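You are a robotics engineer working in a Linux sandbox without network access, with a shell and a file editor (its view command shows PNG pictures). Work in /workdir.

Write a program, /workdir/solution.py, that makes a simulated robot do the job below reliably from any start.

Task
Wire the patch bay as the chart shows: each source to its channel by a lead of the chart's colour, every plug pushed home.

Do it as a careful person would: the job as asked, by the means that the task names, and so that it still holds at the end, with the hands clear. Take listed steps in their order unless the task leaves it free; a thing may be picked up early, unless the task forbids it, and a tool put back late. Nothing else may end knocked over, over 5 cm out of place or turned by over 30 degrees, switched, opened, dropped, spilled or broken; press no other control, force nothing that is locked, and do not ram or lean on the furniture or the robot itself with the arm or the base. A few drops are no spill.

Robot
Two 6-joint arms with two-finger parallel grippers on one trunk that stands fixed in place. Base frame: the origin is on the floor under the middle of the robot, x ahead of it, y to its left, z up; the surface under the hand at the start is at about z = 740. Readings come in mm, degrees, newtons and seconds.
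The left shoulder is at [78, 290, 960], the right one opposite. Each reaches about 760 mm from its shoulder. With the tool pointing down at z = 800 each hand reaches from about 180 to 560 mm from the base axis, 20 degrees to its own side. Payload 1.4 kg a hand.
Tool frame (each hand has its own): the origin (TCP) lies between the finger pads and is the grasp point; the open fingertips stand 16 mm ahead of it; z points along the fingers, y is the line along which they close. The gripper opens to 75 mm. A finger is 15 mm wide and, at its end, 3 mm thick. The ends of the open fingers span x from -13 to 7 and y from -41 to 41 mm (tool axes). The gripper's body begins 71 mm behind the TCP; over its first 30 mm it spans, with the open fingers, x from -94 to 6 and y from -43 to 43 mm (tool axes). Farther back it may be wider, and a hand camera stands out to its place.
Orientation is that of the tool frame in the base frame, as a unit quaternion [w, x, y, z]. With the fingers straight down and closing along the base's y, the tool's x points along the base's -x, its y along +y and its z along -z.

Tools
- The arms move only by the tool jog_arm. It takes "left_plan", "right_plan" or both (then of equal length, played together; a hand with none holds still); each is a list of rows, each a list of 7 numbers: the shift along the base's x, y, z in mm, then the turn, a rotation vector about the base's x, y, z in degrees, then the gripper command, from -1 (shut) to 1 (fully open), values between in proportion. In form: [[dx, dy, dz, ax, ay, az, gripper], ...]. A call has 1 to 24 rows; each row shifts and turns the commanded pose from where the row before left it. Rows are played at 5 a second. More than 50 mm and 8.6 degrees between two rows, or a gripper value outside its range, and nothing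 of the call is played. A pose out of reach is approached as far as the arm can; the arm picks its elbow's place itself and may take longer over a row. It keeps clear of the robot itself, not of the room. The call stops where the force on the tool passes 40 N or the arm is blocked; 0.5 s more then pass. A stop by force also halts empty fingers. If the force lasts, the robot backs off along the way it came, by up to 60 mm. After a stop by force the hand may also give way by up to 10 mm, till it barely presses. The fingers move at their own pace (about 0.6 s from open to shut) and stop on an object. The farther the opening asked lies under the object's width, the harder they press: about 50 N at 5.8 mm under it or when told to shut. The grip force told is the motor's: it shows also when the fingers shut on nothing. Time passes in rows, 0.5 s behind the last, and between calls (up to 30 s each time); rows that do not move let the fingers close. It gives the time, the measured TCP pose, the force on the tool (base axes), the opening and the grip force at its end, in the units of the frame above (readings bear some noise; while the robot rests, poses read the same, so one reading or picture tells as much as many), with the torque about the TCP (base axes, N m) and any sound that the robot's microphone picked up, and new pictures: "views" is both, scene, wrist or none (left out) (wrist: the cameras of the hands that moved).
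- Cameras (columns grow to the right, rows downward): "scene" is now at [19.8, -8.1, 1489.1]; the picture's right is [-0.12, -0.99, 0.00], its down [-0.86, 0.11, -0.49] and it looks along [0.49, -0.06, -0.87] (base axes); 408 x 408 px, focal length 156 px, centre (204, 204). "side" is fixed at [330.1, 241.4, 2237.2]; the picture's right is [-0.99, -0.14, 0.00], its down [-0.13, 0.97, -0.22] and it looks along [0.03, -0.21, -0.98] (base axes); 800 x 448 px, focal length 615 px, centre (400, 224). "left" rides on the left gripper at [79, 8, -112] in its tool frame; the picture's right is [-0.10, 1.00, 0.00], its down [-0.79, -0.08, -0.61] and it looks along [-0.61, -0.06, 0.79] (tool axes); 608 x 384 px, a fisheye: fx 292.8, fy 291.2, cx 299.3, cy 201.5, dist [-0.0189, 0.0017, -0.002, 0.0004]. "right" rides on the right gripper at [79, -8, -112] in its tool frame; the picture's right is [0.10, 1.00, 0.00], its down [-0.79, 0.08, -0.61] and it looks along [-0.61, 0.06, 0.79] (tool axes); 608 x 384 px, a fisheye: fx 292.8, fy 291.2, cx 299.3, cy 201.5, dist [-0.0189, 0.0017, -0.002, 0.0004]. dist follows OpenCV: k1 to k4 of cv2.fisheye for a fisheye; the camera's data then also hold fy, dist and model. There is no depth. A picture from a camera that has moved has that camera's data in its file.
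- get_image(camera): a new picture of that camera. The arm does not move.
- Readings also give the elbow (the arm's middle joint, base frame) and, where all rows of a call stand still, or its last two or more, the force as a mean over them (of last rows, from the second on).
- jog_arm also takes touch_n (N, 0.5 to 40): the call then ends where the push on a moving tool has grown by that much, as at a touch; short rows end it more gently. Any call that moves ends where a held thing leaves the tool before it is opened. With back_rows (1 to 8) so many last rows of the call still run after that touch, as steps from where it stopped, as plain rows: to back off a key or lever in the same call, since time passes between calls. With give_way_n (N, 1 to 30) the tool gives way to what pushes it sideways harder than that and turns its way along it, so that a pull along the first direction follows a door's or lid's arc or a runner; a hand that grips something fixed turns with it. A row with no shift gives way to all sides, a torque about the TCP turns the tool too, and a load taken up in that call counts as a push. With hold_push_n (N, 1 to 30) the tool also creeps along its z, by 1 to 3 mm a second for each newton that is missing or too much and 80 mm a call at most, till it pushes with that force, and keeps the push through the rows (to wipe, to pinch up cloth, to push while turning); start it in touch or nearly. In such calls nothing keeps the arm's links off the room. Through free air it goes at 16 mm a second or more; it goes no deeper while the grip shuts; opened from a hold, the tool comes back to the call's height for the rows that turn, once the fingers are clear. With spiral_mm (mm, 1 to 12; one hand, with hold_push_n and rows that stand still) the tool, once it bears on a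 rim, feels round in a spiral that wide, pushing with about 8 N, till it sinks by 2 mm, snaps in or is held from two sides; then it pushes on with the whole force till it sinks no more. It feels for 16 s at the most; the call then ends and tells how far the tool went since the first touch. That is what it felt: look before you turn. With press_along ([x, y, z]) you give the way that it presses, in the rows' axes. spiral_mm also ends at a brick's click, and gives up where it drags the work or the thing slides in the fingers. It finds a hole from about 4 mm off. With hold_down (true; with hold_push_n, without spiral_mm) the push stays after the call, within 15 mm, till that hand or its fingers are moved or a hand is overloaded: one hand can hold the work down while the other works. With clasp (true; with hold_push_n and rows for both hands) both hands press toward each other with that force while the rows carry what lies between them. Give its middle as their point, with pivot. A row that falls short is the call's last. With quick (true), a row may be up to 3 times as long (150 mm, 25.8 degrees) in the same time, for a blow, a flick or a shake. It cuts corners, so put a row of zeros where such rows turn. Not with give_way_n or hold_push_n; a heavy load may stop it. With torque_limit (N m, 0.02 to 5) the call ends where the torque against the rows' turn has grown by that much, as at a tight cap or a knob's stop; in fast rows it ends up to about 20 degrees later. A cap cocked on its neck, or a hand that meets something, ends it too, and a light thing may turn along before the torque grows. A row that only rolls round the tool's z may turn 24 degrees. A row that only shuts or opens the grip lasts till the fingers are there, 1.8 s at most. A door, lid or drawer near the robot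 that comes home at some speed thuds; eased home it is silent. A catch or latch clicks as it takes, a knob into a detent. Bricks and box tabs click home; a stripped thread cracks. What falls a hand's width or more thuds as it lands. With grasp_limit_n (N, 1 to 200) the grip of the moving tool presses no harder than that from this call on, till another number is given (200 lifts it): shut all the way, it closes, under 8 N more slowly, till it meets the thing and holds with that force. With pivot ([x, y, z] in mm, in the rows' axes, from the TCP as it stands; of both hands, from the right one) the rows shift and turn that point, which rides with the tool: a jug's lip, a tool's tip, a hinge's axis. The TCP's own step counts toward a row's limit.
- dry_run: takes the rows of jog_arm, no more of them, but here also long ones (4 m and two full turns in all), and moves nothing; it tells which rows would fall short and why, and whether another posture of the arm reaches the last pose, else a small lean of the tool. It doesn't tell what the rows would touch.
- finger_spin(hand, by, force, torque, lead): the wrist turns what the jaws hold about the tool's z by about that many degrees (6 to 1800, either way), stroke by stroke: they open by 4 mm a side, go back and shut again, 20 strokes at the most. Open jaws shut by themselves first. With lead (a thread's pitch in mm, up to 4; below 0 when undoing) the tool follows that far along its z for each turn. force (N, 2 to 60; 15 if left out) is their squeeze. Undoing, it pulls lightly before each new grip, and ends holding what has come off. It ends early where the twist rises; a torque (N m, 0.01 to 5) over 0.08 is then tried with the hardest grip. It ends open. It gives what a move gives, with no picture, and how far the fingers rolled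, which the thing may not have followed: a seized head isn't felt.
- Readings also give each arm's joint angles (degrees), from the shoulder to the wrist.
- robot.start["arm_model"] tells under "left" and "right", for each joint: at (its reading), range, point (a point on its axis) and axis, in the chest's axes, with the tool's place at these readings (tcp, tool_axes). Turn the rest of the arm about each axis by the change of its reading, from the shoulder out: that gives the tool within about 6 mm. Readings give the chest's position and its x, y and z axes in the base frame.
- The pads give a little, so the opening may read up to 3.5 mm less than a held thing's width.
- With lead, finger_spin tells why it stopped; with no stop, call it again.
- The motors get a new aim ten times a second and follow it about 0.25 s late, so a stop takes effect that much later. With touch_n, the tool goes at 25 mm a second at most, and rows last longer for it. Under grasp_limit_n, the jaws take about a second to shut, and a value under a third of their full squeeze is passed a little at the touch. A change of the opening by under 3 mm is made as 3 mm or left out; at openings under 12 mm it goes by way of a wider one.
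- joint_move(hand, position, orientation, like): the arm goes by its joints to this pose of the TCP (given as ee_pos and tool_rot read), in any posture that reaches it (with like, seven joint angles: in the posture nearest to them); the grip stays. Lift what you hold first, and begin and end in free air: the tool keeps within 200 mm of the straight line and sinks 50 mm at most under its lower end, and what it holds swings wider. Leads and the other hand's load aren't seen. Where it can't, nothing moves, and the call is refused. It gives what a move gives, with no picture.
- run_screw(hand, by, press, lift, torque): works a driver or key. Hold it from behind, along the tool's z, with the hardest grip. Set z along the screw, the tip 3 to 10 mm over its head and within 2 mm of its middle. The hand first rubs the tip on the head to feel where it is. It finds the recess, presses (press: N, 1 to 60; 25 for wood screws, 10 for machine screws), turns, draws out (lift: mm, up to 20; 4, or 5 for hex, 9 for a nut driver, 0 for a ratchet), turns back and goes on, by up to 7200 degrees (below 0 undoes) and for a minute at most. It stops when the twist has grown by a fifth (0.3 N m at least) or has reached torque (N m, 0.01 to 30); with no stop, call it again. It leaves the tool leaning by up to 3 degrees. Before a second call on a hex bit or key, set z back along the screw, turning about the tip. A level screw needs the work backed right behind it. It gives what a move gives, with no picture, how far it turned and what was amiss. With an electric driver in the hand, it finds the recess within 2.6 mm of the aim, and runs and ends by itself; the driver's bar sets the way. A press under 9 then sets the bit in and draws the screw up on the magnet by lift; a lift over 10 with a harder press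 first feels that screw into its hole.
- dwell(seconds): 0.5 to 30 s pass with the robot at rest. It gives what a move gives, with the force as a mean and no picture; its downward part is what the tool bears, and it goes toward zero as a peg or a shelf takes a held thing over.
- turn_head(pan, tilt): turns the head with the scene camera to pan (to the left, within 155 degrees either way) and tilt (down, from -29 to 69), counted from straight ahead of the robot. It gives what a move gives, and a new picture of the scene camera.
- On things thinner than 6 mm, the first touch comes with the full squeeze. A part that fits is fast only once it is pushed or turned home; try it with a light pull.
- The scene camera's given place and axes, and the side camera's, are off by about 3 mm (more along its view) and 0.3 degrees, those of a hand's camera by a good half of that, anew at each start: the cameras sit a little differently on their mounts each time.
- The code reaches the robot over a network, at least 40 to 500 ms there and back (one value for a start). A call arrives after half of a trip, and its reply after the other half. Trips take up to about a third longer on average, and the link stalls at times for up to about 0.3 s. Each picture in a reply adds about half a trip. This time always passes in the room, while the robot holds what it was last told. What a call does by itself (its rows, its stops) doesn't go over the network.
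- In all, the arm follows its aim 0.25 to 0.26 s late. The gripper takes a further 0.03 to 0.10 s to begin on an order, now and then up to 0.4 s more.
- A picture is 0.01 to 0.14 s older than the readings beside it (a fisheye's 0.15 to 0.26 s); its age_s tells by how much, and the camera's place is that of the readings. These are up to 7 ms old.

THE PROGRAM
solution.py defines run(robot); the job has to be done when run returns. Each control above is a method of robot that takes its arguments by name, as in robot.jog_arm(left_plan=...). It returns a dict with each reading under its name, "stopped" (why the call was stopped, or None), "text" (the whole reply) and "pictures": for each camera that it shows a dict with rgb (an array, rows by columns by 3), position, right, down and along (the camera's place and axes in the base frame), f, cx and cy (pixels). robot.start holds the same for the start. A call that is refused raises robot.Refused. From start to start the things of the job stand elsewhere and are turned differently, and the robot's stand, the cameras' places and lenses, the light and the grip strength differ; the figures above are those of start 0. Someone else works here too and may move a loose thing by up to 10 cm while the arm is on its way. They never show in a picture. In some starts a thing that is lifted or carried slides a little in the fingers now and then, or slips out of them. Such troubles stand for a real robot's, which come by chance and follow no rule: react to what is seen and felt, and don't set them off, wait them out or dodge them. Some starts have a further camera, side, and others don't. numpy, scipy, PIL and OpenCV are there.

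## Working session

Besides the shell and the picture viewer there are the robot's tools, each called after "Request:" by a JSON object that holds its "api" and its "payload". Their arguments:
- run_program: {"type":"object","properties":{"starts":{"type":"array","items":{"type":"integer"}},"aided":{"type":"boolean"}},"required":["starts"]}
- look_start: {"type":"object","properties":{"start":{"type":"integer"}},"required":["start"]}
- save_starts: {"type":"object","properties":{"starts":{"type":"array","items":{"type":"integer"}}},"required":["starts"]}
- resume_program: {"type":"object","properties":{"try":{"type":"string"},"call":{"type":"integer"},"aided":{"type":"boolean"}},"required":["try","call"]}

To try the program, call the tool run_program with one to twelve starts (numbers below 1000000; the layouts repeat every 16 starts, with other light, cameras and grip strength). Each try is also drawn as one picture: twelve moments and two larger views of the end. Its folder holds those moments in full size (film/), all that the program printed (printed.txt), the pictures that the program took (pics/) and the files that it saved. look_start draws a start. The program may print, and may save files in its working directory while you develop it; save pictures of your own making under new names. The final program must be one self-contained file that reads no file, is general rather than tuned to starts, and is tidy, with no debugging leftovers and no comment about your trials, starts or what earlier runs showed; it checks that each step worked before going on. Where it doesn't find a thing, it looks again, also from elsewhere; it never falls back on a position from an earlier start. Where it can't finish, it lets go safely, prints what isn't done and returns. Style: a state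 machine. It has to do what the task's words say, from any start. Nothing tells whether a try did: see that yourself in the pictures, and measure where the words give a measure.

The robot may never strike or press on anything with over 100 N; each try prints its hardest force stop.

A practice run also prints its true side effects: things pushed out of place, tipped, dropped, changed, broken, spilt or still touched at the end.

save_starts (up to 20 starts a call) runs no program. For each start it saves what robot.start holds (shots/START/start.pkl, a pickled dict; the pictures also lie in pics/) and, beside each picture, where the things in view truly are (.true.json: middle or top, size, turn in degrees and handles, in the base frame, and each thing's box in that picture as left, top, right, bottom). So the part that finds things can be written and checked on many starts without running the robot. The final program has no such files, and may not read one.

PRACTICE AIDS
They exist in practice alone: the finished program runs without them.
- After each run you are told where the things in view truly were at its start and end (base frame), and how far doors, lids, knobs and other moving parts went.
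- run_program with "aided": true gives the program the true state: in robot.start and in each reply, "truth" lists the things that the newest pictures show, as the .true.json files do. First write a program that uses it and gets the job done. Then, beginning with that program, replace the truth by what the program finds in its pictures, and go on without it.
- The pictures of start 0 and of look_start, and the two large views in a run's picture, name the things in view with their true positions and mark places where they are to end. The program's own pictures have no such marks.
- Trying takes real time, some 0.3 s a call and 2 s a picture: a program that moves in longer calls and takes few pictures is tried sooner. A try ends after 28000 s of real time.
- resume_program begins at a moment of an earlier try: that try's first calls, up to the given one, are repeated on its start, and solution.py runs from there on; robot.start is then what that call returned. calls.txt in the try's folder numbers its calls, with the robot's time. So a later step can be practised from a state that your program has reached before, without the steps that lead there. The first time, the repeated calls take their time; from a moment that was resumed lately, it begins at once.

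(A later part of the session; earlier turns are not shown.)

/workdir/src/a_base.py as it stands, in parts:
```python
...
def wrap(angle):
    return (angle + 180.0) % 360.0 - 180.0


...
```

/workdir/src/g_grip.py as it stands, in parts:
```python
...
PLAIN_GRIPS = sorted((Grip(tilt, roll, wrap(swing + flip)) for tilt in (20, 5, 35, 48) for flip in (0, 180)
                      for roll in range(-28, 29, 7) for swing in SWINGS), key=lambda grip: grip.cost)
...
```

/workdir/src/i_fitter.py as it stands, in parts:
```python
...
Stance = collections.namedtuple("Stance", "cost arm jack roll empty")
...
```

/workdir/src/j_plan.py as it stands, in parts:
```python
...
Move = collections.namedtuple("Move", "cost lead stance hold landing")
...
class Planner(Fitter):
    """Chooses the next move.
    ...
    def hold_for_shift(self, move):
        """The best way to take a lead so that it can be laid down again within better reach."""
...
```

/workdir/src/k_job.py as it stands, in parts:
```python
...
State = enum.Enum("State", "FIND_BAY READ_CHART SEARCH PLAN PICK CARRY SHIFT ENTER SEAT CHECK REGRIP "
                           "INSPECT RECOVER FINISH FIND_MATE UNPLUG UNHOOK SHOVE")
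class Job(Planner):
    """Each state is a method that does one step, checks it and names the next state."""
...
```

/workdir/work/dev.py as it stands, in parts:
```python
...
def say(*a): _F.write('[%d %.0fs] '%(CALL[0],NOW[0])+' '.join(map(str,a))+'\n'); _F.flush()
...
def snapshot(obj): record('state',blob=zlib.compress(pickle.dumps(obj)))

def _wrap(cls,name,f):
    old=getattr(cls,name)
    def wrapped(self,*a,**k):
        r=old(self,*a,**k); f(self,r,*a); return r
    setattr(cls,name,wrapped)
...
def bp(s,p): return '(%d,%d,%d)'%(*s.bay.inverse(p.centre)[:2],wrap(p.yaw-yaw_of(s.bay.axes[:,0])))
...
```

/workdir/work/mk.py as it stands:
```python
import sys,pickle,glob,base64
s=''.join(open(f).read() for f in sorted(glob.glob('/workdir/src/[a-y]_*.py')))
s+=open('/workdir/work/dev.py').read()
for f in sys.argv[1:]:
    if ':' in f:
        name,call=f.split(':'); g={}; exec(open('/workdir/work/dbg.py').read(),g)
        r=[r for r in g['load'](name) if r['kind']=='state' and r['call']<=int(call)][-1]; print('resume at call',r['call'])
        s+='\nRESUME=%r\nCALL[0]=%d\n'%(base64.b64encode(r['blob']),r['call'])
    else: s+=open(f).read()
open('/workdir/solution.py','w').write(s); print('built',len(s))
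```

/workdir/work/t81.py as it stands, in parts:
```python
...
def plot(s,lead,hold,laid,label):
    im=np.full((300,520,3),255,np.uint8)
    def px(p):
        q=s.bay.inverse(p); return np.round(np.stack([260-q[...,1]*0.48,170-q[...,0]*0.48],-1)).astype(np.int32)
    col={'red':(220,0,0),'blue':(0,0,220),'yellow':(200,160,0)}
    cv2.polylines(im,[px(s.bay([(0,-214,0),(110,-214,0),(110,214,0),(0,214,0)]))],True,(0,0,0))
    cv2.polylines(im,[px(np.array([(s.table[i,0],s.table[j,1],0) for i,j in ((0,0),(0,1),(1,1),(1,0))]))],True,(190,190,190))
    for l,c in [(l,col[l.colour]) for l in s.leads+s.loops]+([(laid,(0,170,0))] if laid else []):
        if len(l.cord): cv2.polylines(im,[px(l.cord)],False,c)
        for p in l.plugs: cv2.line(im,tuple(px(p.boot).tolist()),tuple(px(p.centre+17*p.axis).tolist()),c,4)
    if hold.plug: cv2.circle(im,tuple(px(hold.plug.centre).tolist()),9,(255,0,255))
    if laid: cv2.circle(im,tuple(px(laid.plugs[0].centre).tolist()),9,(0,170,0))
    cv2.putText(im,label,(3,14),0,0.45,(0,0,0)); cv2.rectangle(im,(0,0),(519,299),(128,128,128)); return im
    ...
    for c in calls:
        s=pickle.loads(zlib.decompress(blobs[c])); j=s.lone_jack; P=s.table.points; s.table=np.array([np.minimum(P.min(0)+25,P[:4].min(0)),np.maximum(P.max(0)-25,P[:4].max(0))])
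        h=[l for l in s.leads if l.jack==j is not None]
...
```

View /workdir/work/m.png

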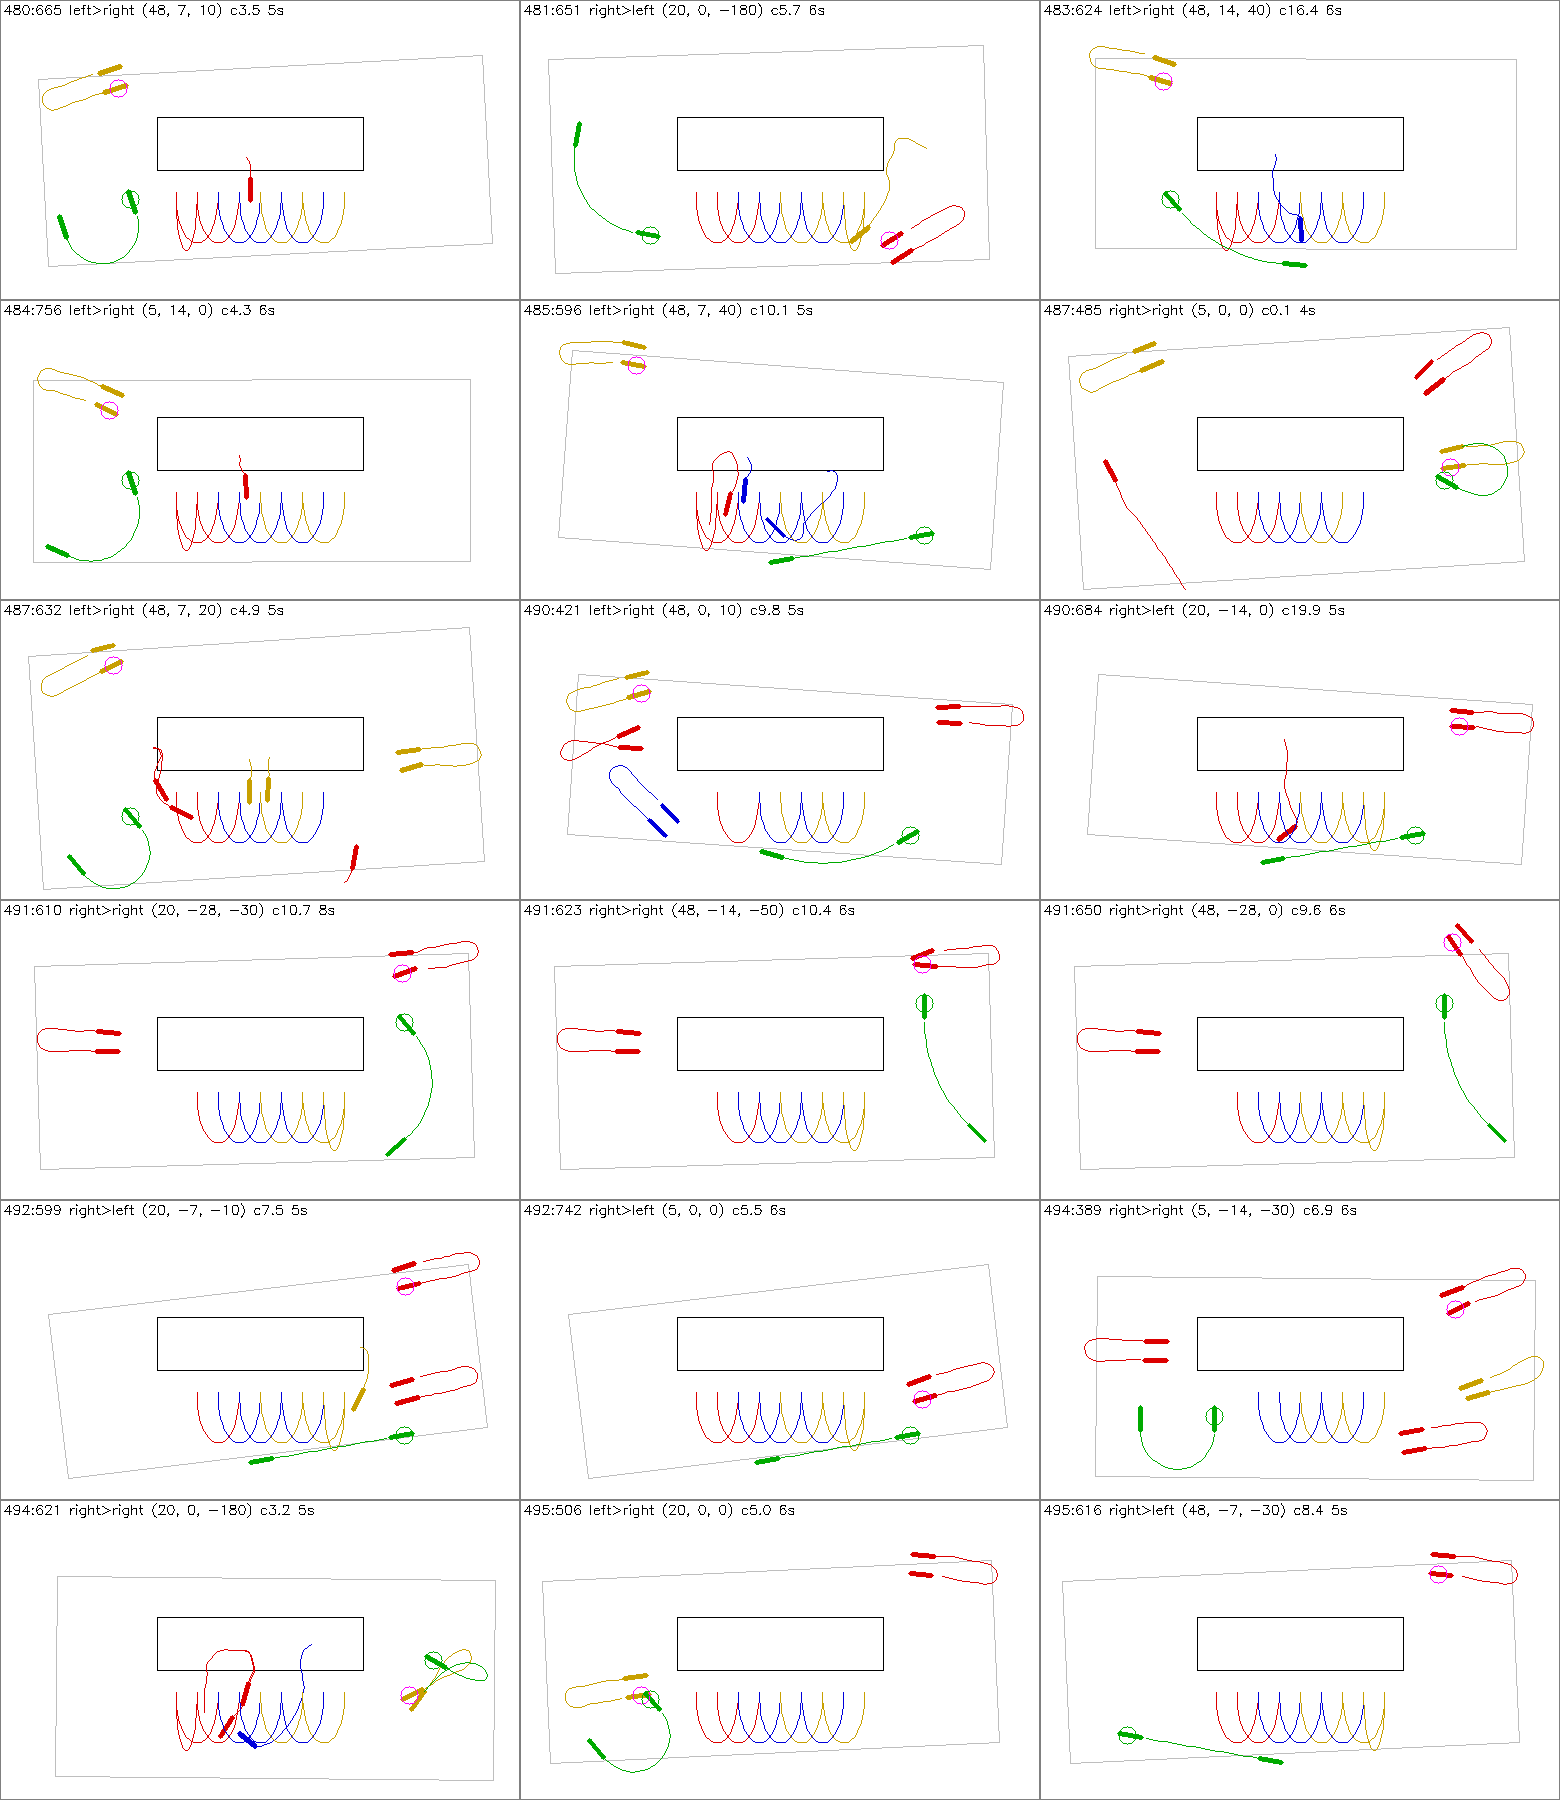

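```bash
cd /workdir && sed -i 's/s.leads+s.loops\]/s.leads+[s.loop(w) for w in s.wires_with(2)]]/; s/j=s.lone_jack; P=/j=s.lone_jack; s.leads=[l for l in s.leads if not any(in_bay(s.bay,p.boot-45*p.axis) for p in l.plugs)]; P=/' work/t81.py; timeout 560 python3 work/t81.py 025
```

```text
[ 26.25  54.49  51.17  53.98  54.8  -57.22] [ 0.   -0.49  1.   -0.51  0.    0.  ]
24
```

View /workdir/work/m.png

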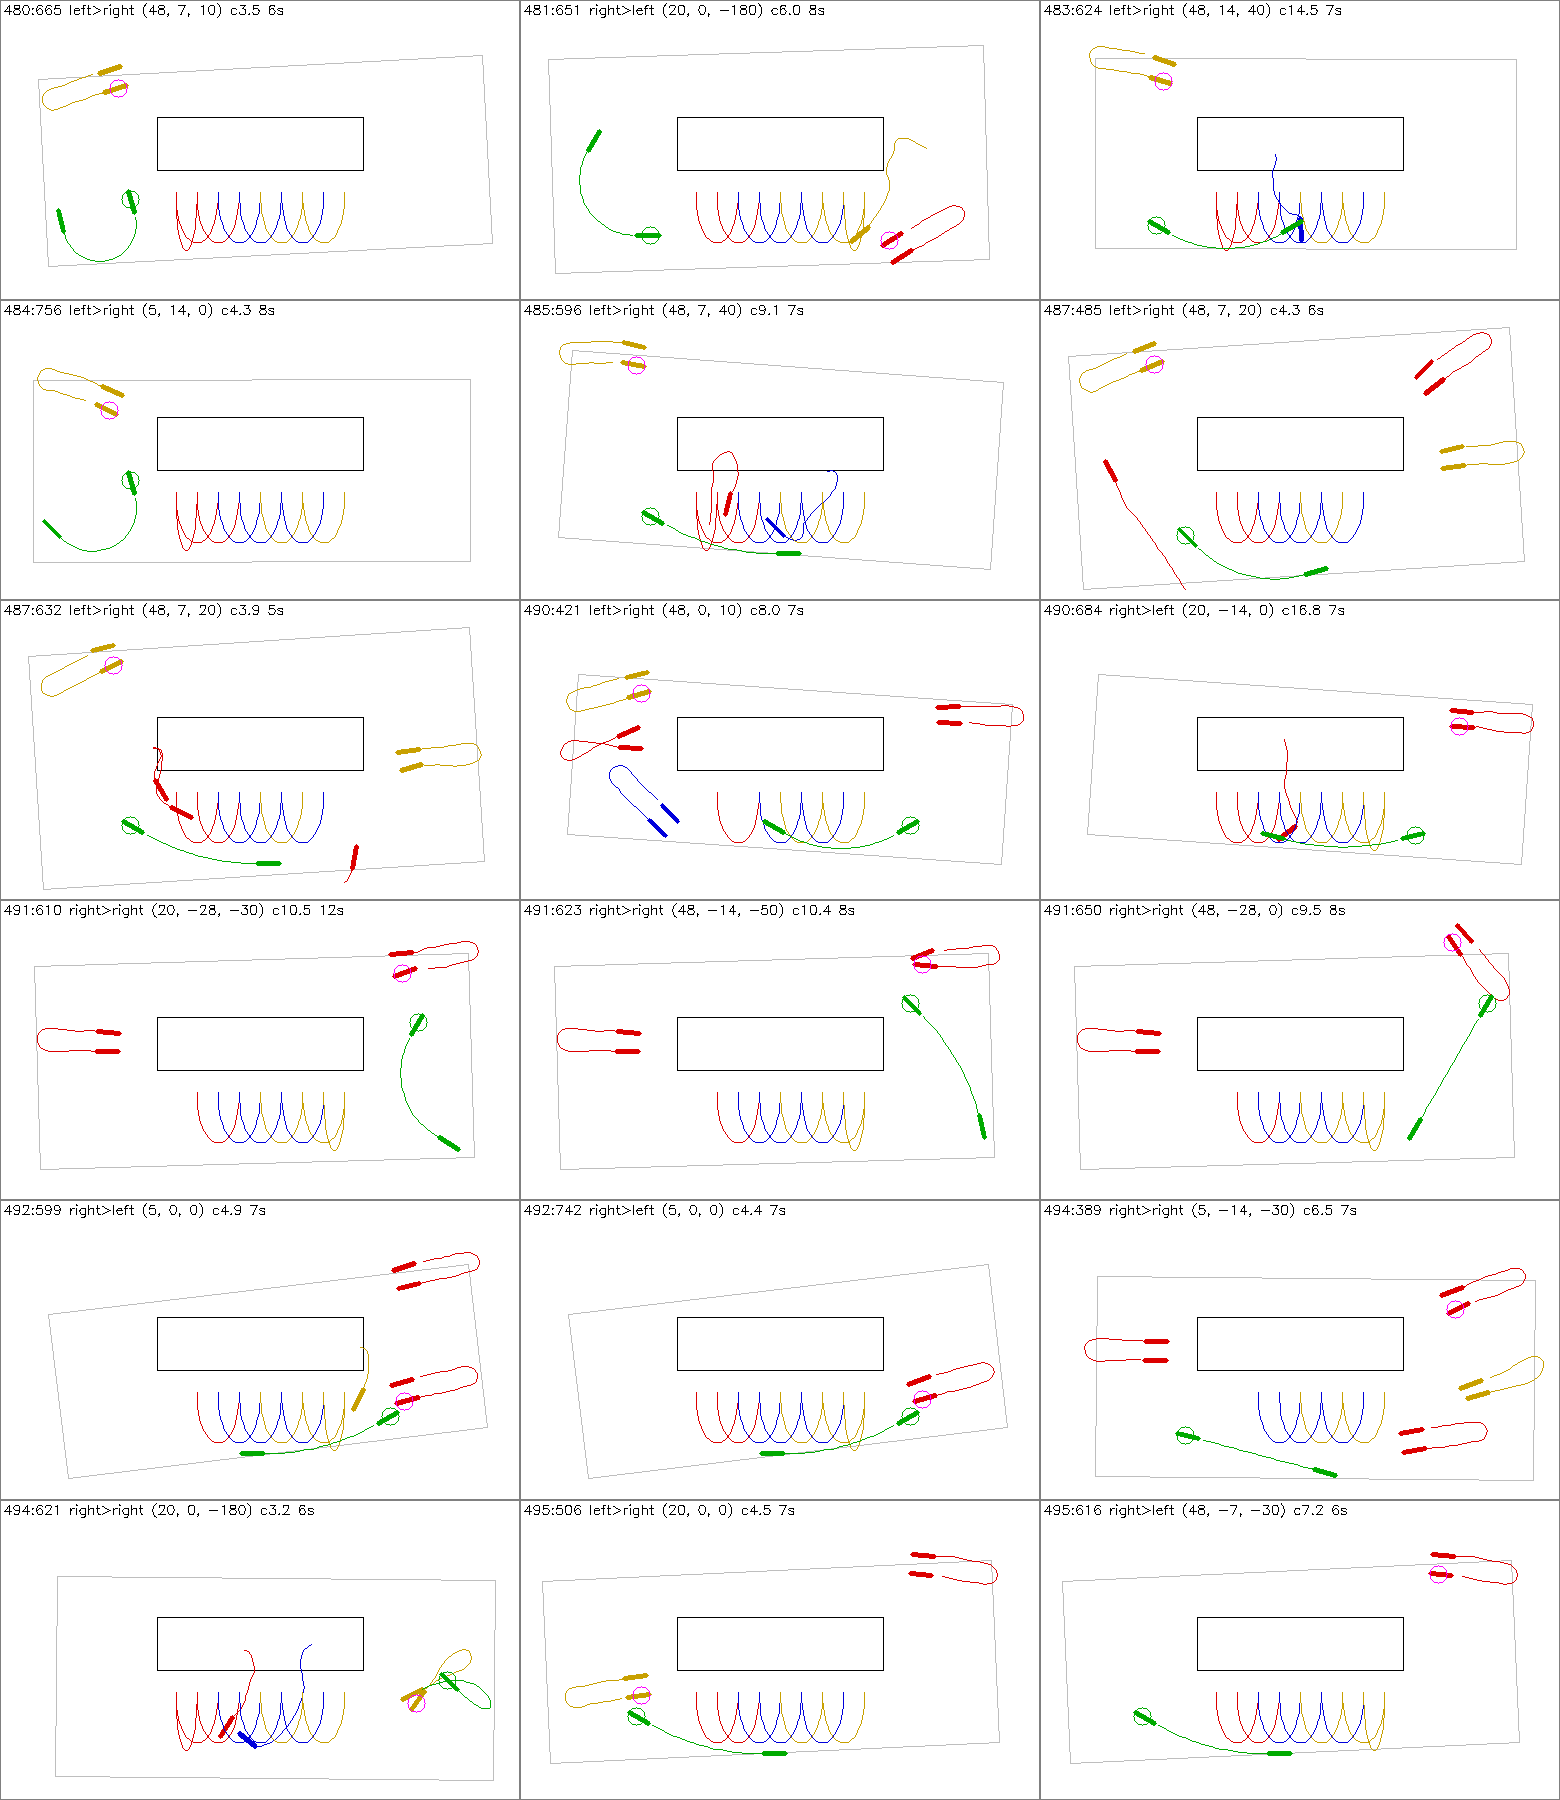

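```bash
cd /workdir && cat >> work/dev.py <<'EOF'
_bl=Planner.best_layout; LAID=[None]
def best_layout(s,*a):
    r=_bl(s,*a); LAID[0]=r[1]; return r
Planner.best_layout=best_layout
def _laid(s,r):
    laid=LAID[0]; seen=[p for l in s.leads if l.colour==laid.colour for p in l.plugs]; g=s.current.hold.grip
    say('LAID',s.arm.hand[0],(g.tilt,g.roll,int(g.swing)),'bend %d'%wrap(laid.plugs[-1].yaw-laid.plugs[0].yaw-180),*[bp(s,p)+'>'+(bp(s,min(seen,key=p.gap)) if seen else '()') for p in laid.plugs])
_wrap(Job,'shift_state',_laid)
EOF
cat > work/x_lay.py <<'EOF'
# experiment: lay leads down anew
import random
_lo=Planner.layouts; N=[0]; WANT=[0]; _PG=list(PLAIN_GRIPS)
def layouts(s,lead,taken,plug):
    for c,l in _lo(s,lead,taken,plug):
        if len(l.plugs)==2: yield 1+abs(abs(wrap(l.plugs[1].yaw-plug.yaw-180))-WANT[0])/60,l
Planner.layouts=layouts
def plan_state(s):
    snapshot(s); N[0]+=1
    if N[0]>9 or NOW[0]>900: return State.FINISH
    WANT[0]=(30,170,100,0)[N[0]%4]
    leads=[l for l in s.leads if len(l.plugs)==2]; random.shuffle(leads)
    for flip in ([True,False] if N[0]%3==0 else [False]):
        PLAIN_GRIPS[:]=[g for g in _PG if (abs(g.swing)>90)==flip]
        for lead in leads[:4]:
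            m=Move(0,lead,Stance(0,random.choice(s.arms),N[0],0,frozenset()),None,None)
            h=s.hold_for_shift(m)
            if h.cost<9:
                s.shifting,s.failed_state,s.current=True,None,m._replace(hold=h); s.arm,s.stance=h.arm,m.stance
                say('TAKE',h.arm.hand,m.stance.arm.hand,lead.colour,bp(s,h.plug),h.cost); return State.PICK
    return State.PLAN
Job.plan_state=plan_state
EOF
python3 work/mk.py work/x_lay.py && python3 -c "import solution"
```

```text
built 128984
```

Request:
{"api": "run_program", "payload": {"starts": [0,1,2,3,5,6,7,9,10,11,12,13], "aided": true}}

```text
start 0: the program ran to its end; ended at 809 s after 303 calls; force stops 0; side effects: none; picture: runs/026_start0/film.png
truly, at the start (base frame, mm): red patch lead middle [504.0, 341.0, 743.0]; red patch plug middle [540.0, 241.0, 747.0], turned 129.0 degrees; red patch plug middle [501.0, 234.0, 747.0], turned 145.0 degrees; red patch lead middle [337.0, -376.0, 743.0]; red patch plug middle [333.0, -269.0, 747.0], turned 132.0 degrees; red patch plug middle [294.0, -278.0, 747.0], turned 159.0 degrees; red patch lead middle [636.0, -510.0, 743.0]; red patch plug middle [659.0, -406.0, 747.0], turned 117.0 degrees; red patch plug middle [620.0, -404.0, 747.0], turned 144.0 degrees; blue patch lead middle [337.0, 304.0, 743.0]; blue patch plug middle [335.0, 197.0, 747.0], turned 0.0 degrees; blue patch plug middle [296.0, 205.0, 747.0], turned 110.0 degrees; blue patch lead middle [541.0, -471.0, 743.0]; blue patch plug middle [562.0, -367.0, 747.0], turned 15.0 degrees; blue patch plug middle [522.0, -366.0, 747.0], turned 108.0 degrees; blue patch lead middle [392.0, -82.0, 743.0]
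truly, at the end (base frame, mm): red patch lead middle [456.0, 276.0, 751.0]; red patch plug middle [566.0, 237.0, 752.0], turned 15.0 degrees; red patch plug middle [414.0, 148.0, 748.0], turned -145.0 degrees; red patch lead middle [318.0, 5.0, 747.0]; red patch plug middle [315.0, -122.0, 751.0], turned -65.0 degrees; red patch plug middle [447.0, -10.0, 747.0], turned 68.0 degrees; red patch lead middle [288.0, -64.0, 744.0]; red patch plug middle [377.0, -196.0, 747.0], turned -141.0 degrees; red patch plug middle [306.0, 93.0, 747.0], turned 165.0 degrees; blue patch lead middle [337.0, 304.0, 743.0]; blue patch plug middle [335.0, 197.0, 747.0], turned 0.0 degrees; blue patch plug middle [296.0, 205.0, 747.0], turned 110.0 degrees; blue patch lead middle [421.0, -363.0, 747.0]; blue patch plug middle [481.0, -449.0, 747.0], turned -169.0 degrees; blue patch plug middle [407.0, -479.0, 747.0], turned -174.0 degrees; blue patch lead middle [562.0, -411.0, 753.0]
69 PICK: the fingers didn't close on the plug alone
74 RECOVER: the right arm: the arm can't take that pose from this posture
303 Not done: source 1 lacks its red plug; channel 2 lacks its red plug; source 2 lacks its red plug; channel 4 lacks its red plug; source 3 lacks its red plug; channel 1 lacks its red plug; source 4 lack

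start 1: the program ran to its end; ended at 774 s after 274 calls; force stops 0; side effects: none; picture: runs/026_start1/film.png
truly, at the start (base frame, mm): red patch lead middle [426.0, 184.0, 743.0]; red patch plug middle [405.0, 87.0, 747.0], turned 150.0 degrees; red patch plug middle [366.0, 94.0, 747.0], turned -6.0 degrees; red patch lead middle [319.0, -396.0, 743.0]; red patch plug middle [284.0, -295.0, 747.0], turned 157.0 degrees; red patch plug middle [249.0, -315.0, 747.0], turned 135.0 degrees; red patch lead middle [571.0, -467.0, 743.0]; red patch plug middle [617.0, -370.0, 747.0], turned 112.0 degrees; red patch plug middle [578.0, -360.0, 747.0], turned 90.0 degrees; blue patch lead middle [303.0, 188.0, 743.0]; blue patch plug middle [282.0, 83.0, 747.0], turned -10.0 degrees; blue patch plug middle [245.0, 98.0, 747.0], turned 100.0 degrees; blue patch lead middle [503.0, -485.0, 743.0]; blue patch plug middle [499.0, -378.0, 747.0], turned 35.0 degrees; blue patch plug middle [460.0, -387.0, 747.0], turned 90.0 degrees; blue patch lead middle [395.0, -260.0, 743.0]
truly, at the end (base frame, mm): red patch lead middle [425.0, 188.0, 743.0]; red patch plug middle [422.0, 86.0, 747.0], turned 73.0 degrees; red patch plug middle [361.0, 100.0, 747.0], turned -8.0 degrees; red patch lead middle [319.0, -396.0, 743.0]; red patch plug middle [284.0, -295.0, 747.0], turned -154.0 degrees; red patch plug middle [249.0, -315.0, 747.0], turned 31.0 degrees; red patch lead middle [571.0, -467.0, 743.0]; red patch plug middle [617.0, -370.0, 747.0], turned 112.0 degrees; red patch plug middle [578.0, -360.0, 747.0], turned 90.0 degrees; blue patch lead middle [307.0, 119.0, 749.0]; blue patch plug middle [398.0, 206.0, 748.0], turned -37.0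 degrees; blue patch plug middle [401.0, 37.0, 747.0], turned -116.0 degrees; blue patch lead middle [279.0, 56.0, 745.0]; blue patch plug middle [370.0, -55.0, 747.0], turned 50.0 degrees; blue patch plug middle [345.0, 183.0, 747.0], turned -40.0 degrees; blue patch lead middle [264.0, -119.0, 746.0]
85 PICK: the yellow plug isn't where it was
274 Not done: source 1 lacks its red plug; channel 2 lacks its red plug; source 2 lacks its red plug; channel 4 lacks its red plug; source 3 lacks its red plug; channel 1 lacks its red plug; source 4 lack

start 2: the program ran to its end; ended at 791 s after 293 calls; force stops 0; side effects: none; picture: runs/026_start2/film.png
truly, at the start (base frame, mm): red patch lead middle [484.0, 257.0, 746.0]; red patch plug middle [518.0, 157.0, 747.0], turned -157.0 degrees; red patch plug middle [483.0, 156.0, 748.0], turned -163.0 degrees; red patch lead middle [344.0, -415.0, 743.0]; red patch plug middle [333.0, -308.0, 747.0], turned 178.0 degrees; red patch plug middle [295.0, -323.0, 747.0], turned 30.0 degrees; red patch lead middle [675.0, -512.0, 743.0]; red patch plug middle [644.0, -409.0, 747.0], turned 147.0 degrees; red patch plug middle [608.0, -428.0, 747.0], turned 173.0 degrees; blue patch lead middle [327.0, 243.0, 743.0]; blue patch plug middle [340.0, 137.0, 747.0], turned 94.0 degrees; blue patch plug middle [300.0, 140.0, 747.0], turned 142.0 degrees; blue patch lead middle [513.0, -564.0, 743.0]; blue patch plug middle [535.0, -459.0, 747.0], turned 14.0 degrees; blue patch plug middle [495.0, -459.0, 747.0], turned 108.0 degrees; blue patch lead middle [310.0, -149.0, 743.0]
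truly, at the end (base frame, mm): red patch lead middle [497.0, 204.0, 752.0]; red patch plug middle [584.0, 122.0, 749.0], turned 180.0 degrees; red patch plug middle [434.0, 118.0, 748.0], turned 2.0 degrees; red patch lead middle [428.0, -283.0, 744.0]; red patch plug middle [431.0, -127.0, 747.0], turned 12.0 degrees; red patch plug middle [325.0, -398.0, 747.0], turned -30.0 degrees; red patch lead middle [675.0, -512.0, 743.0]; red patch plug middle [644.0, -409.0, 747.0], turned 147.0 degrees; red patch plug middle [608.0, -428.0, 747.0], turned 173.0 degrees; blue patch lead middle [508.0, 291.0, 746.0]; blue patch plug middle [371.0, 270.0, 747.0], turned -68.0 degrees; blue patch plug middle [556.0, 161.0, 747.0], turned 5.0 degrees; blue patch lead middle [468.0, -474.0, 747.0]; blue patch plug middle [563.0, -565.0, 747.0], turned -151.0 degrees; blue patch plug middle [368.0, -563.0, 747.0], turned 151.0 degrees; blue patch lead middle [301.0, -170.0, 747.0]
293 Not done: source 1 lacks its red plug; channel 2 lacks its red plug; source 2 lacks its red plug; channel 4 lacks its red plug; source 3 lacks its red plug; channel 1 lacks its red plug; source 4 lack

start 3: the program ran to its end; ended at 875 s after 320 calls; force stops 0; side effects: none; picture: runs/026_start3/film.png
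truly, at the start (base frame, mm): red patch lead middle [514.0, 350.0, 743.0]; red patch plug middle [540.0, 247.0, 747.0], turned 50.0 degrees; red patch plug middle [500.0, 244.0, 747.0], turned 168.0 degrees; red patch lead middle [329.0, -291.0, 743.0]; red patch plug middle [369.0, -191.0, 747.0], turned 108.0 degrees; red patch plug middle [330.0, -184.0, 747.0], turned 135.0 degrees; red patch lead middle [625.0, -451.0, 743.0]; red patch plug middle [667.0, -352.0, 747.0], turned 106.0 degrees; red patch plug middle [628.0, -344.0, 747.0], turned 133.0 degrees; blue patch lead middle [385.0, 324.0, 743.0]; blue patch plug middle [382.0, 218.0, 747.0], turned -7.0 degrees; blue patch plug middle [343.0, 224.0, 747.0], turned 155.0 degrees; blue patch lead middle [542.0, -421.0, 743.0]; blue patch plug middle [553.0, -315.0, 747.0], turned 20.0 degrees; blue patch plug middle [514.0, -318.0, 747.0], turned 113.0 degrees; blue patch lead middle [334.0, -35.0, 743.0]
truly, at the end (base frame, mm): red patch lead middle [514.0, 350.0, 743.0]; red patch plug middle [540.0, 247.0, 747.0], turned 50.0 degrees; red patch plug middle [500.0, 244.0, 747.0], turned 147.0 degrees; red patch lead middle [332.0, -90.0, 746.0]; red patch plug middle [362.0, -249.0, 747.0], turned -167.0 degrees; red patch plug middle [398.0, 57.0, 752.0], turned -1.0 degrees; red patch lead middle [625.0, -451.0, 743.0]; red patch plug middle [667.0, -352.0, 747.0], turned 106.0 degrees; red patch plug middle [628.0, -344.0, 747.0], turned 133.0 degrees; blue patch lead middle [399.0, 339.0, 744.0]; blue patch plug middle [403.0, 227.0, 747.0], turned -22.0 degrees; blue patch plug middle [344.0, 253.0, 748.0], turned -163.0 degrees; blue patch lead middle [361.0, -29.0, 756.0]; blue patch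 plug middle [406.0, -168.0, 751.0], turned 155.0 degrees; blue patch plug middle [427.0, 101.0, 748.0], turned -179.0 degrees; blue patch lead middle [290.0, -213.0, 743.0]
320 Not done: source 1 lacks its red plug; channel 2 lacks its red plug; source 2 lacks its red plug; channel 4 lacks its red plug; source 3 lacks its red plug; channel 1 lacks its red plug; source 4 lack

start 5: the program ran to its end; ended at 851 s after 281 calls; force stops 0; side effects: none; picture: runs/026_start5/film.png
truly, at the start (base frame, mm): red patch lead middle [510.0, 418.0, 743.0]; red patch plug middle [538.0, 315.0, 747.0], turned 124.0 degrees; red patch plug middle [498.0, 312.0, 747.0], turned 141.0 degrees; red patch lead middle [291.0, -333.0, 743.0]; red patch plug middle [333.0, -234.0, 747.0], turned 106.0 degrees; red patch plug middle [294.0, -226.0, 747.0], turned 133.0 degrees; red patch lead middle [663.0, -409.0, 743.0]; red patch plug middle [657.0, -302.0, 747.0], turned 133.0 degrees; red patch plug middle [618.0, -312.0, 747.0], turned 160.0 degrees; blue patch lead middle [343.0, 351.0, 743.0]; blue patch plug middle [356.0, 245.0, 747.0], turned 8.0 degrees; blue patch plug middle [316.0, 247.0, 747.0], turned 118.0 degrees; blue patch lead middle [539.0, -402.0, 743.0]; blue patch plug middle [560.0, -297.0, 747.0], turned 15.0 degrees; blue patch plug middle [520.0, -297.0, 747.0], turned 108.0 degrees; blue patch lead middle [395.0, -113.0, 743.0]
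truly, at the end (base frame, mm): red patch lead middle [498.0, 416.0, 743.0]; red patch plug middle [537.0, 315.0, 747.0], turned 114.0 degrees; red patch plug middle [496.0, 312.0, 747.0], turned 34.0 degrees; red patch lead middle [292.0, -332.0, 743.0]; red patch plug middle [334.0, -232.0, 747.0], turned 134.0 degrees; red patch plug middle [294.0, -226.0, 747.0], turned -2.0 degrees; red patch lead middle [663.0, -409.0, 743.0]; red patch plug middle [657.0, -302.0, 747.0], turned 133.0 degrees; red patch plug middle [618.0, -312.0, 747.0], turned 160.0 degrees; blue patch lead middle [295.0, 31.0, 746.0]; blue patch plug middle [371.0, 148.0, 748.0], turned 92.0 degrees; blue patch plug middle [380.0, -88.0, 747.0], turned -36.0 degrees; blue patch lead middle [539.0, -402.0, 743.0]; blue patch plug middle [560.0, -297.0, 747.0], turned 15.0 degrees; blue patch plug middle [520.0, -297.0, 747.0], turned 108.0 degrees; blue patch lead middle [264.0, 155.0, 746.0]
281 Not done: source 1 lacks its red plug; channel 2 lacks its red plug; source 2 lacks its red plug; channel 4 lacks its red plug; source 3 lacks its red plug; channel 1 lacks its red plug; source 4 lack

start 6: the program ran to its end; ended at 832 s after 279 calls; force stops 0; side effects: wp red lead is still touched; picture: runs/026_start6/film.png
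truly, at the start (base frame, mm): red patch lead middle [575.0, 193.0, 743.0]; red patch plug middle [595.0, 88.0, 747.0], turned 130.0 degrees; red patch plug middle [555.0, 88.0, 747.0], turned 128.0 degrees; red patch lead middle [440.0, -463.0, 743.0]; red patch plug middle [433.0, -354.0, 747.0], turned 34.0 degrees; red patch plug middle [395.0, -368.0, 747.0], turned -175.0 degrees; red patch lead middle [634.0, -577.0, 745.0]; red patch plug middle [704.0, -496.0, 747.0], turned 148.0 degrees; red patch plug middle [684.0, -486.0, 747.0], turned 142.0 degrees; blue patch lead middle [380.0, 142.0, 743.0]; blue patch plug middle [412.0, 40.0, 747.0], turned 18.0 degrees; blue patch plug middle [372.0, 35.0, 747.0], turned 128.0 degrees; blue patch lead middle [579.0, -607.0, 745.0]; blue patch plug middle [593.0, -505.0, 747.0], turned 5.0 degrees; blue patch plug middle [559.0, -499.0, 747.0], turned 1.0 degrees; blue patch lead middle [457.0, -175.0, 743.0]
truly, at the end (base frame, mm): red patch lead middle [200.0, -456.0, 1065.0]; red patch plug middle [208.0, -473.0, 950.0], turned -144.0 degrees; red patch plug middle [174.0, -440.0, 975.0], turned -133.0 degrees; red patch lead middle [440.0, -463.0, 743.0]; red patch plug middle [433.0, -354.0, 747.0], turned 36.0 degrees; red patch plug middle [396.0, -367.0, 747.0], turned -168.0 degrees; red patch lead middle [634.0, -577.0, 745.0]; red patch plug middle [704.0, -496.0, 747.0], turned 148.0 degrees; red patch plug middle [684.0, -486.0, 747.0], turned 142.0 degrees; blue patch lead middle [362.0, 28.0, 747.0]; blue patch plug middle [468.0, 132.0, 748.0], turned -21.0 degrees; blue patch plug middle [378.0, -122.0, 747.0], turned 19.0 degrees; blue patch lead middle [579.0, -607.0, 745.0]; blue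 patch plug middle [593.0, -505.0, 747.0], turned 5.0 degrees; blue patch plug middle [559.0, -499.0, 747.0], turned 1.0 degrees; blue patch lead middle [332.0, -274.0, 743.0]
228 PICK: the fingers didn't close on the plug alone
279 Not done: source 1 lacks its red plug; channel 2 lacks its red plug; source 2 lacks its red plug; channel 4 lacks its red plug; source 3 lacks its red plug; channel 1 lacks its red plug; source 4 lack

start 7: the program ran to its end; ended at 798 s after 292 calls; force stops 0; side effects: none; picture: runs/026_start7/film.png
truly, at the start (base frame, mm): red patch lead middle [544.0, 391.0, 744.0]; red patch plug middle [551.0, 282.0, 747.0], turned 53.0 degrees; red patch plug middle [518.0, 291.0, 747.0], turned -122.0 degrees; red patch lead middle [339.0, -335.0, 743.0]; red patch plug middle [374.0, -233.0, 747.0], turned 111.0 degrees; red patch plug middle [334.0, -227.0, 747.0], turned 137.0 degrees; red patch lead middle [673.0, -410.0, 743.0]; red patch plug middle [639.0, -308.0, 747.0], turned 148.0 degrees; red patch plug middle [604.0, -328.0, 747.0], turned 174.0 degrees; blue patch lead middle [268.0, 282.0, 743.0]; blue patch plug middle [333.0, 196.0, 747.0], turned -156.0 degrees; blue patch plug middle [297.0, 179.0, 747.0], turned -156.0 degrees; blue patch lead middle [535.0, -459.0, 743.0]; blue patch plug middle [554.0, -354.0, 747.0], turned 16.0 degrees; blue patch plug middle [514.0, -355.0, 747.0], turned 109.0 degrees; blue patch lead middle [347.0, -53.0, 743.0]
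truly, at the end (base frame, mm): red patch lead middle [428.0, 279.0, 743.0]; red patch plug middle [538.0, 282.0, 747.0], turned 94.0 degrees; red patch plug middle [522.0, 222.0, 747.0], turned -137.0 degrees; red patch lead middle [289.0, 15.0, 752.0]; red patch plug middle [370.0, 104.0, 747.0], turned -67.0 degrees; red patch plug middle [381.0, -76.0, 749.0], turned -146.0 degrees; red patch lead middle [673.0, -410.0, 743.0]; red patch plug middle [639.0, -308.0, 747.0], turned 148.0 degrees; red patch plug middle [604.0, -328.0, 747.0], turned 174.0 degrees; blue patch lead middle [268.0, 282.0, 743.0]; blue patch plug middle [333.0, 196.0, 747.0], turned -156.0 degrees; blue patch plug middle [297.0, 179.0, 747.0], turned -156.0 degrees; blue patch lead middle [233.0, -391.0, 675.0]; blue patch plug middle [229.0, -387.0, 514.0], turned 80.0 degrees; blue patch plug middle [347.0, -422.0, 747.0], turned 78.0 degrees; blue patch lead middle [430.0, -120.0, 771.0]
292 Not done: source 1 lacks its red plug; channel 2 lacks its red plug; source 2 lacks its red plug; channel 4 lacks its red plug; source 3 lacks its red plug; channel 1 lacks its red plug; source 4 lack

start 9: the program ran to its end; ended at 751 s after 276 calls; force stops 0; side effects: none; picture: runs/026_start9/film.png
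truly, at the start (base frame, mm): red patch lead middle [531.0, 194.0, 743.0]; red patch plug middle [549.0, 89.0, 747.0], turned 118.0 degrees; red patch plug middle [509.0, 90.0, 747.0], turned 135.0 degrees; red patch lead middle [335.0, -464.0, 743.0]; red patch plug middle [332.0, -357.0, 747.0], turned 136.0 degrees; red patch plug middle [293.0, -365.0, 747.0], turned 144.0 degrees; red patch lead middle [641.0, -578.0, 743.0]; red patch plug middle [663.0, -473.0, 747.0], turned 118.0 degrees; red patch plug middle [623.0, -473.0, 747.0], turned 144.0 degrees; blue patch lead middle [417.0, 72.0, 743.0]; blue patch plug middle [412.0, -35.0, 747.0], turned -2.0 degrees; blue patch plug middle [373.0, -25.0, 747.0], turned 108.0 degrees; blue patch lead middle [527.0, -617.0, 743.0]; blue patch plug middle [564.0, -517.0, 747.0], turned 6.0 degrees; blue patch plug middle [524.0, -510.0, 747.0], turned 99.0 degrees; blue patch lead middle [375.0, -305.0, 743.0]
truly, at the end (base frame, mm): red patch lead middle [361.0, 8.0, 752.0]; red patch plug middle [409.0, 134.0, 747.0], turned 156.0 degrees; red patch plug middle [389.0, -124.0, 747.0], turned -167.0 degrees; red patch lead middle [334.0, -464.0, 743.0]; red patch plug middle [331.0, -357.0, 747.0], turned 16.0 degrees; red patch plug middle [292.0, -365.0, 747.0], turned 13.0 degrees; red patch lead middle [336.0, -448.0, 749.0]; red patch plug middle [456.0, -485.0, 749.0], turned -152.0 degrees; red patch plug middle [316.0, -577.0, 747.0], turned 9.0 degrees; blue patch lead middle [335.0, -55.0, 747.0]; blue patch plug middle [454.0, 46.0, 747.0], turned -50.0 degrees; blue patch plug middle [313.0, -208.0, 747.0], turned 1.0 degrees; blue patch lead middle [527.0, -617.0, 743.0]; blue patch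 plug middle [564.0, -517.0, 747.0], turned 166.0 degrees; blue patch plug middle [524.0, -510.0, 747.0], turned 171.0 degrees; blue patch lead middle [271.0, -386.0, 705.0]
276 Not done: source 1 lacks its red plug; channel 2 lacks its red plug; source 2 lacks its red plug; channel 4 lacks its red plug; source 3 lacks its red plug; channel 1 lacks its red plug; source 4 lack

start 10: the program ran to its end; ended at 859 s after 311 calls; force stops 0; side effects: none; picture: runs/026_start10/film.png
truly, at the start (base frame, mm): red patch lead middle [524.0, 401.0, 747.0]; red patch plug middle [567.0, 307.0, 747.0], turned -151.0 degrees; red patch plug middle [528.0, 299.0, 748.0], turned -163.0 degrees; red patch lead middle [445.0, -248.0, 743.0]; red patch plug middle [452.0, -141.0, 747.0], turned 126.0 degrees; red patch plug middle [413.0, -146.0, 747.0], turned 132.0 degrees; red patch lead middle [663.0, -417.0, 743.0]; red patch plug middle [677.0, -310.0, 747.0], turned 23.0 degrees; red patch plug middle [645.0, -313.0, 747.0], turned 7.0 degrees; blue patch lead middle [379.0, 346.0, 745.0]; blue patch plug middle [384.0, 240.0, 747.0], turned 174.0 degrees; blue patch plug middle [353.0, 242.0, 747.0], turned 175.0 degrees; blue patch lead middle [575.0, -373.0, 743.0]; blue patch plug middle [595.0, -268.0, 747.0], turned 12.0 degrees; blue patch plug middle [555.0, -268.0, 747.0], turned 110.0 degrees; blue patch lead middle [399.0, -20.0, 743.0]
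truly, at the end (base frame, mm): red patch lead middle [385.0, 345.0, 743.0]; red patch plug middle [525.0, 317.0, 747.0], turned -113.0 degrees; red patch plug middle [302.0, 229.0, 747.0], turned -22.0 degrees; red patch lead middle [443.0, -249.0, 743.0]; red patch plug middle [453.0, -141.0, 747.0], turned 14.0 degrees; red patch plug middle [419.0, -147.0, 747.0], turned 6.0 degrees; red patch lead middle [663.0, -417.0, 743.0]; red patch plug middle [677.0, -310.0, 747.0], turned 23.0 degrees; red patch plug middle [645.0, -313.0, 747.0], turned 7.0 degrees; blue patch lead middle [292.0, 38.0, 740.0]; blue patch plug middle [388.0, 159.0, 747.0], turned 94.0 degrees; blue patch plug middle [328.0, -110.0, 747.0], turned -154.0 degrees; blue patch lead middle [377.0, 136.0, 755.0]; blue patch plug middle [458.0, 265.0, 747.0], turned -39.0 degrees; blue patch plug middle [423.0, -4.0, 750.0], turned 47.0 degrees; blue patch lead middle [301.0, 25.0, 743.0]
311 Not done: source 1 lacks its red plug; channel 2 lacks its red plug; source 2 lacks its red plug; channel 4 lacks its red plug; source 3 lacks its red plug; channel 1 lacks its red plug; source 4 lack

start 11: the program ran to its end; ended at 868 s after 304 calls; force stops 0; side effects: none; picture: runs/026_start11/film.png
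truly, at the start (base frame, mm): red patch lead middle [541.0, 205.0, 743.0]; red patch plug middle [551.0, 99.0, 747.0], turned 115.0 degrees; red patch plug middle [511.0, 102.0, 747.0], turned 131.0 degrees; red patch lead middle [293.0, -464.0, 743.0]; red patch plug middle [354.0, -376.0, 747.0], turned 95.0 degrees; red patch plug middle [317.0, -360.0, 747.0], turned 121.0 degrees; red patch lead middle [681.0, -596.0, 743.0]; red patch plug middle [686.0, -489.0, 747.0], turned 127.0 degrees; red patch plug middle [647.0, -494.0, 747.0], turned 154.0 degrees; blue patch lead middle [382.0, 93.0, 747.0]; blue patch plug middle [384.0, -15.0, 747.0], turned 169.0 degrees; blue patch plug middle [345.0, -8.0, 747.0], turned 169.0 degrees; blue patch lead middle [549.0, -599.0, 743.0]; blue patch plug middle [566.0, -493.0, 747.0], turned 17.0 degrees; blue patch plug middle [526.0, -494.0, 747.0], turned 111.0 degrees; blue patch lead middle [395.0, -231.0, 743.0]
truly, at the end (base frame, mm): red patch lead middle [487.0, 229.0, 743.0]; red patch plug middle [542.0, 101.0, 747.0], turned 13.0 degrees; red patch plug middle [345.0, 222.0, 747.0], turned -72.0 degrees; red patch lead middle [240.0, -424.0, 741.0]; red patch plug middle [307.0, -559.0, 747.0], turned 32.0 degrees; red patch plug middle [301.0, -284.0, 747.0], turned -27.0 degrees; red patch lead middle [681.0, -596.0, 743.0]; red patch plug middle [686.0, -489.0, 747.0], turned 127.0 degrees; red patch plug middle [647.0, -494.0, 747.0], turned 154.0 degrees; blue patch lead middle [250.0, 31.0, 737.0]; blue patch plug middle [348.0, 7.0, 747.0], turned 87.0 degrees; blue patch plug middle [334.0, -29.0, 747.0], turned 59.0 degrees; blue patch lead middle [288.0, 14.0, 745.0]; blue patch plug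 middle [291.0, -141.0, 747.0], turned -174.0 degrees; blue patch plug middle [395.0, 125.0, 747.0], turned 126.0 degrees; blue patch lead middle [321.0, -384.0, 743.0]
304 Not done: source 1 lacks its red plug; channel 2 lacks its red plug; source 2 lacks its red plug; channel 4 lacks its red plug; source 3 lacks its red plug; channel 1 lacks its red plug; source 4 lack

start 12: the program ran to its end; ended at 787 s after 298 calls; force stops 0; side effects: wp yellow lead a on the floor; picture: runs/026_start12/film.png
truly, at the start (base frame, mm): red patch lead middle [510.0, 365.0, 743.0]; red patch plug middle [539.0, 262.0, 747.0], turned 124.0 degrees; red patch plug middle [499.0, 259.0, 747.0], turned 141.0 degrees; red patch lead middle [393.0, -408.0, 743.0]; red patch plug middle [388.0, -301.0, 747.0], turned 150.0 degrees; red patch plug middle [349.0, -310.0, 747.0], turned 162.0 degrees; red patch lead middle [610.0, -446.0, 743.0]; red patch plug middle [623.0, -339.0, 747.0], turned 123.0 degrees; red patch plug middle [583.0, -342.0, 747.0], turned 149.0 degrees; blue patch lead middle [339.0, 335.0, 743.0]; blue patch plug middle [369.0, 232.0, 747.0], turned 18.0 degrees; blue patch plug middle [329.0, 228.0, 747.0], turned 127.0 degrees; blue patch lead middle [516.0, -431.0, 743.0]; blue patch plug middle [541.0, -327.0, 747.0], turned 13.0 degrees; blue patch plug middle [501.0, -325.0, 747.0], turned 106.0 degrees; blue patch lead middle [366.0, -78.0, 743.0]
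truly, at the end (base frame, mm): red patch lead middle [510.0, 365.0, 743.0]; red patch plug middle [539.0, 262.0, 747.0], turned 124.0 degrees; red patch plug middle [499.0, 259.0, 747.0], turned 141.0 degrees; red patch lead middle [391.0, -409.0, 743.0]; red patch plug middle [388.0, -301.0, 747.0], turned 20.0 degrees; red patch plug middle [349.0, -310.0, 747.0], turned 25.0 degrees; red patch lead middle [610.0, -446.0, 743.0]; red patch plug middle [623.0, -339.0, 747.0], turned 123.0 degrees; red patch plug middle [583.0, -342.0, 747.0], turned 149.0 degrees; blue patch lead middle [263.0, 93.0, 743.0]; blue patch plug middle [323.0, -43.0, 747.0], turned 31.0 degrees; blue patch plug middle [349.0, 212.0, 749.0], turned 94.0 degrees; blue patch lead middle [364.0, -380.0, 747.0]; blue patch plug middle [488.0, -321.0, 747.0], turned -57.0 degrees; blue patch plug middle [303.0, -269.0, 748.0], turned -22.0 degrees; blue patch lead middle [253.0, -11.0, 745.0]
298 Not done: source 1 lacks its red plug; channel 2 lacks its red plug; source 2 lacks its red plug; channel 4 lacks its red plug; source 3 lacks its red plug; channel 1 lacks its red plug; source 4 lack

start 13: the program ran to its end; ended at 855 s after 315 calls; force stops 0; side effects: none; picture: runs/026_start13/film.png
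truly, at the start (base frame, mm): red patch lead middle [540.0, 349.0, 743.0]; red patch plug middle [544.0, 243.0, 747.0], turned 111.0 degrees; red patch plug middle [504.0, 249.0, 747.0], turned 127.0 degrees; red patch lead middle [375.0, -298.0, 743.0]; red patch plug middle [372.0, -190.0, 747.0], turned 93.0 degrees; red patch plug middle [334.0, -199.0, 747.0], turned -171.0 degrees; red patch lead middle [667.0, -450.0, 743.0]; red patch plug middle [694.0, -346.0, 747.0], turned 115.0 degrees; red patch plug middle [654.0, -344.0, 747.0], turned 141.0 degrees; blue patch lead middle [315.0, 367.0, 744.0]; blue patch plug middle [333.0, 261.0, 747.0], turned -85.0 degrees; blue patch plug middle [292.0, 262.0, 747.0], turned 146.0 degrees; blue patch lead middle [560.0, -457.0, 743.0]; blue patch plug middle [569.0, -350.0, 747.0], turned 21.0 degrees; blue patch plug middle [529.0, -354.0, 747.0], turned 115.0 degrees; blue patch lead middle [308.0, -139.0, 743.0]
truly, at the end (base frame, mm): red patch lead middle [537.0, 350.0, 743.0]; red patch plug middle [544.0, 243.0, 747.0], turned 167.0 degrees; red patch plug middle [504.0, 249.0, 747.0], turned 169.0 degrees; red patch lead middle [236.0, -146.0, 737.0]; red patch plug middle [274.0, -2.0, 747.0], turned 153.0 degrees; red patch plug middle [334.0, -261.0, 747.0], turned -131.0 degrees; red patch lead middle [667.0, -450.0, 743.0]; red patch plug middle [694.0, -346.0, 747.0], turned 115.0 degrees; red patch plug middle [654.0, -344.0, 747.0], turned 141.0 degrees; blue patch lead middle [411.0, 45.0, 763.0]; blue patch plug middle [391.0, 188.0, 747.0], turned 9.0 degrees; blue patch plug middle [301.0, -29.0, 748.0], turned 86.0 degrees; blue patch lead middle [560.0, -457.0, 743.0]; blue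 patch plug middle [569.0, -350.0, 747.0], turned 21.0 degrees; blue patch plug middle [529.0, -354.0, 747.0], turned 115.0 degrees; blue patch lead middle [345.0, -315.0, 750.0]
315 Not done: source 1 lacks its red plug; channel 2 lacks its red plug; source 2 lacks its red plug; channel 4 lacks its red plug; source 3 lacks its red plug; channel 1 lacks its red plug; source 4 lack
```

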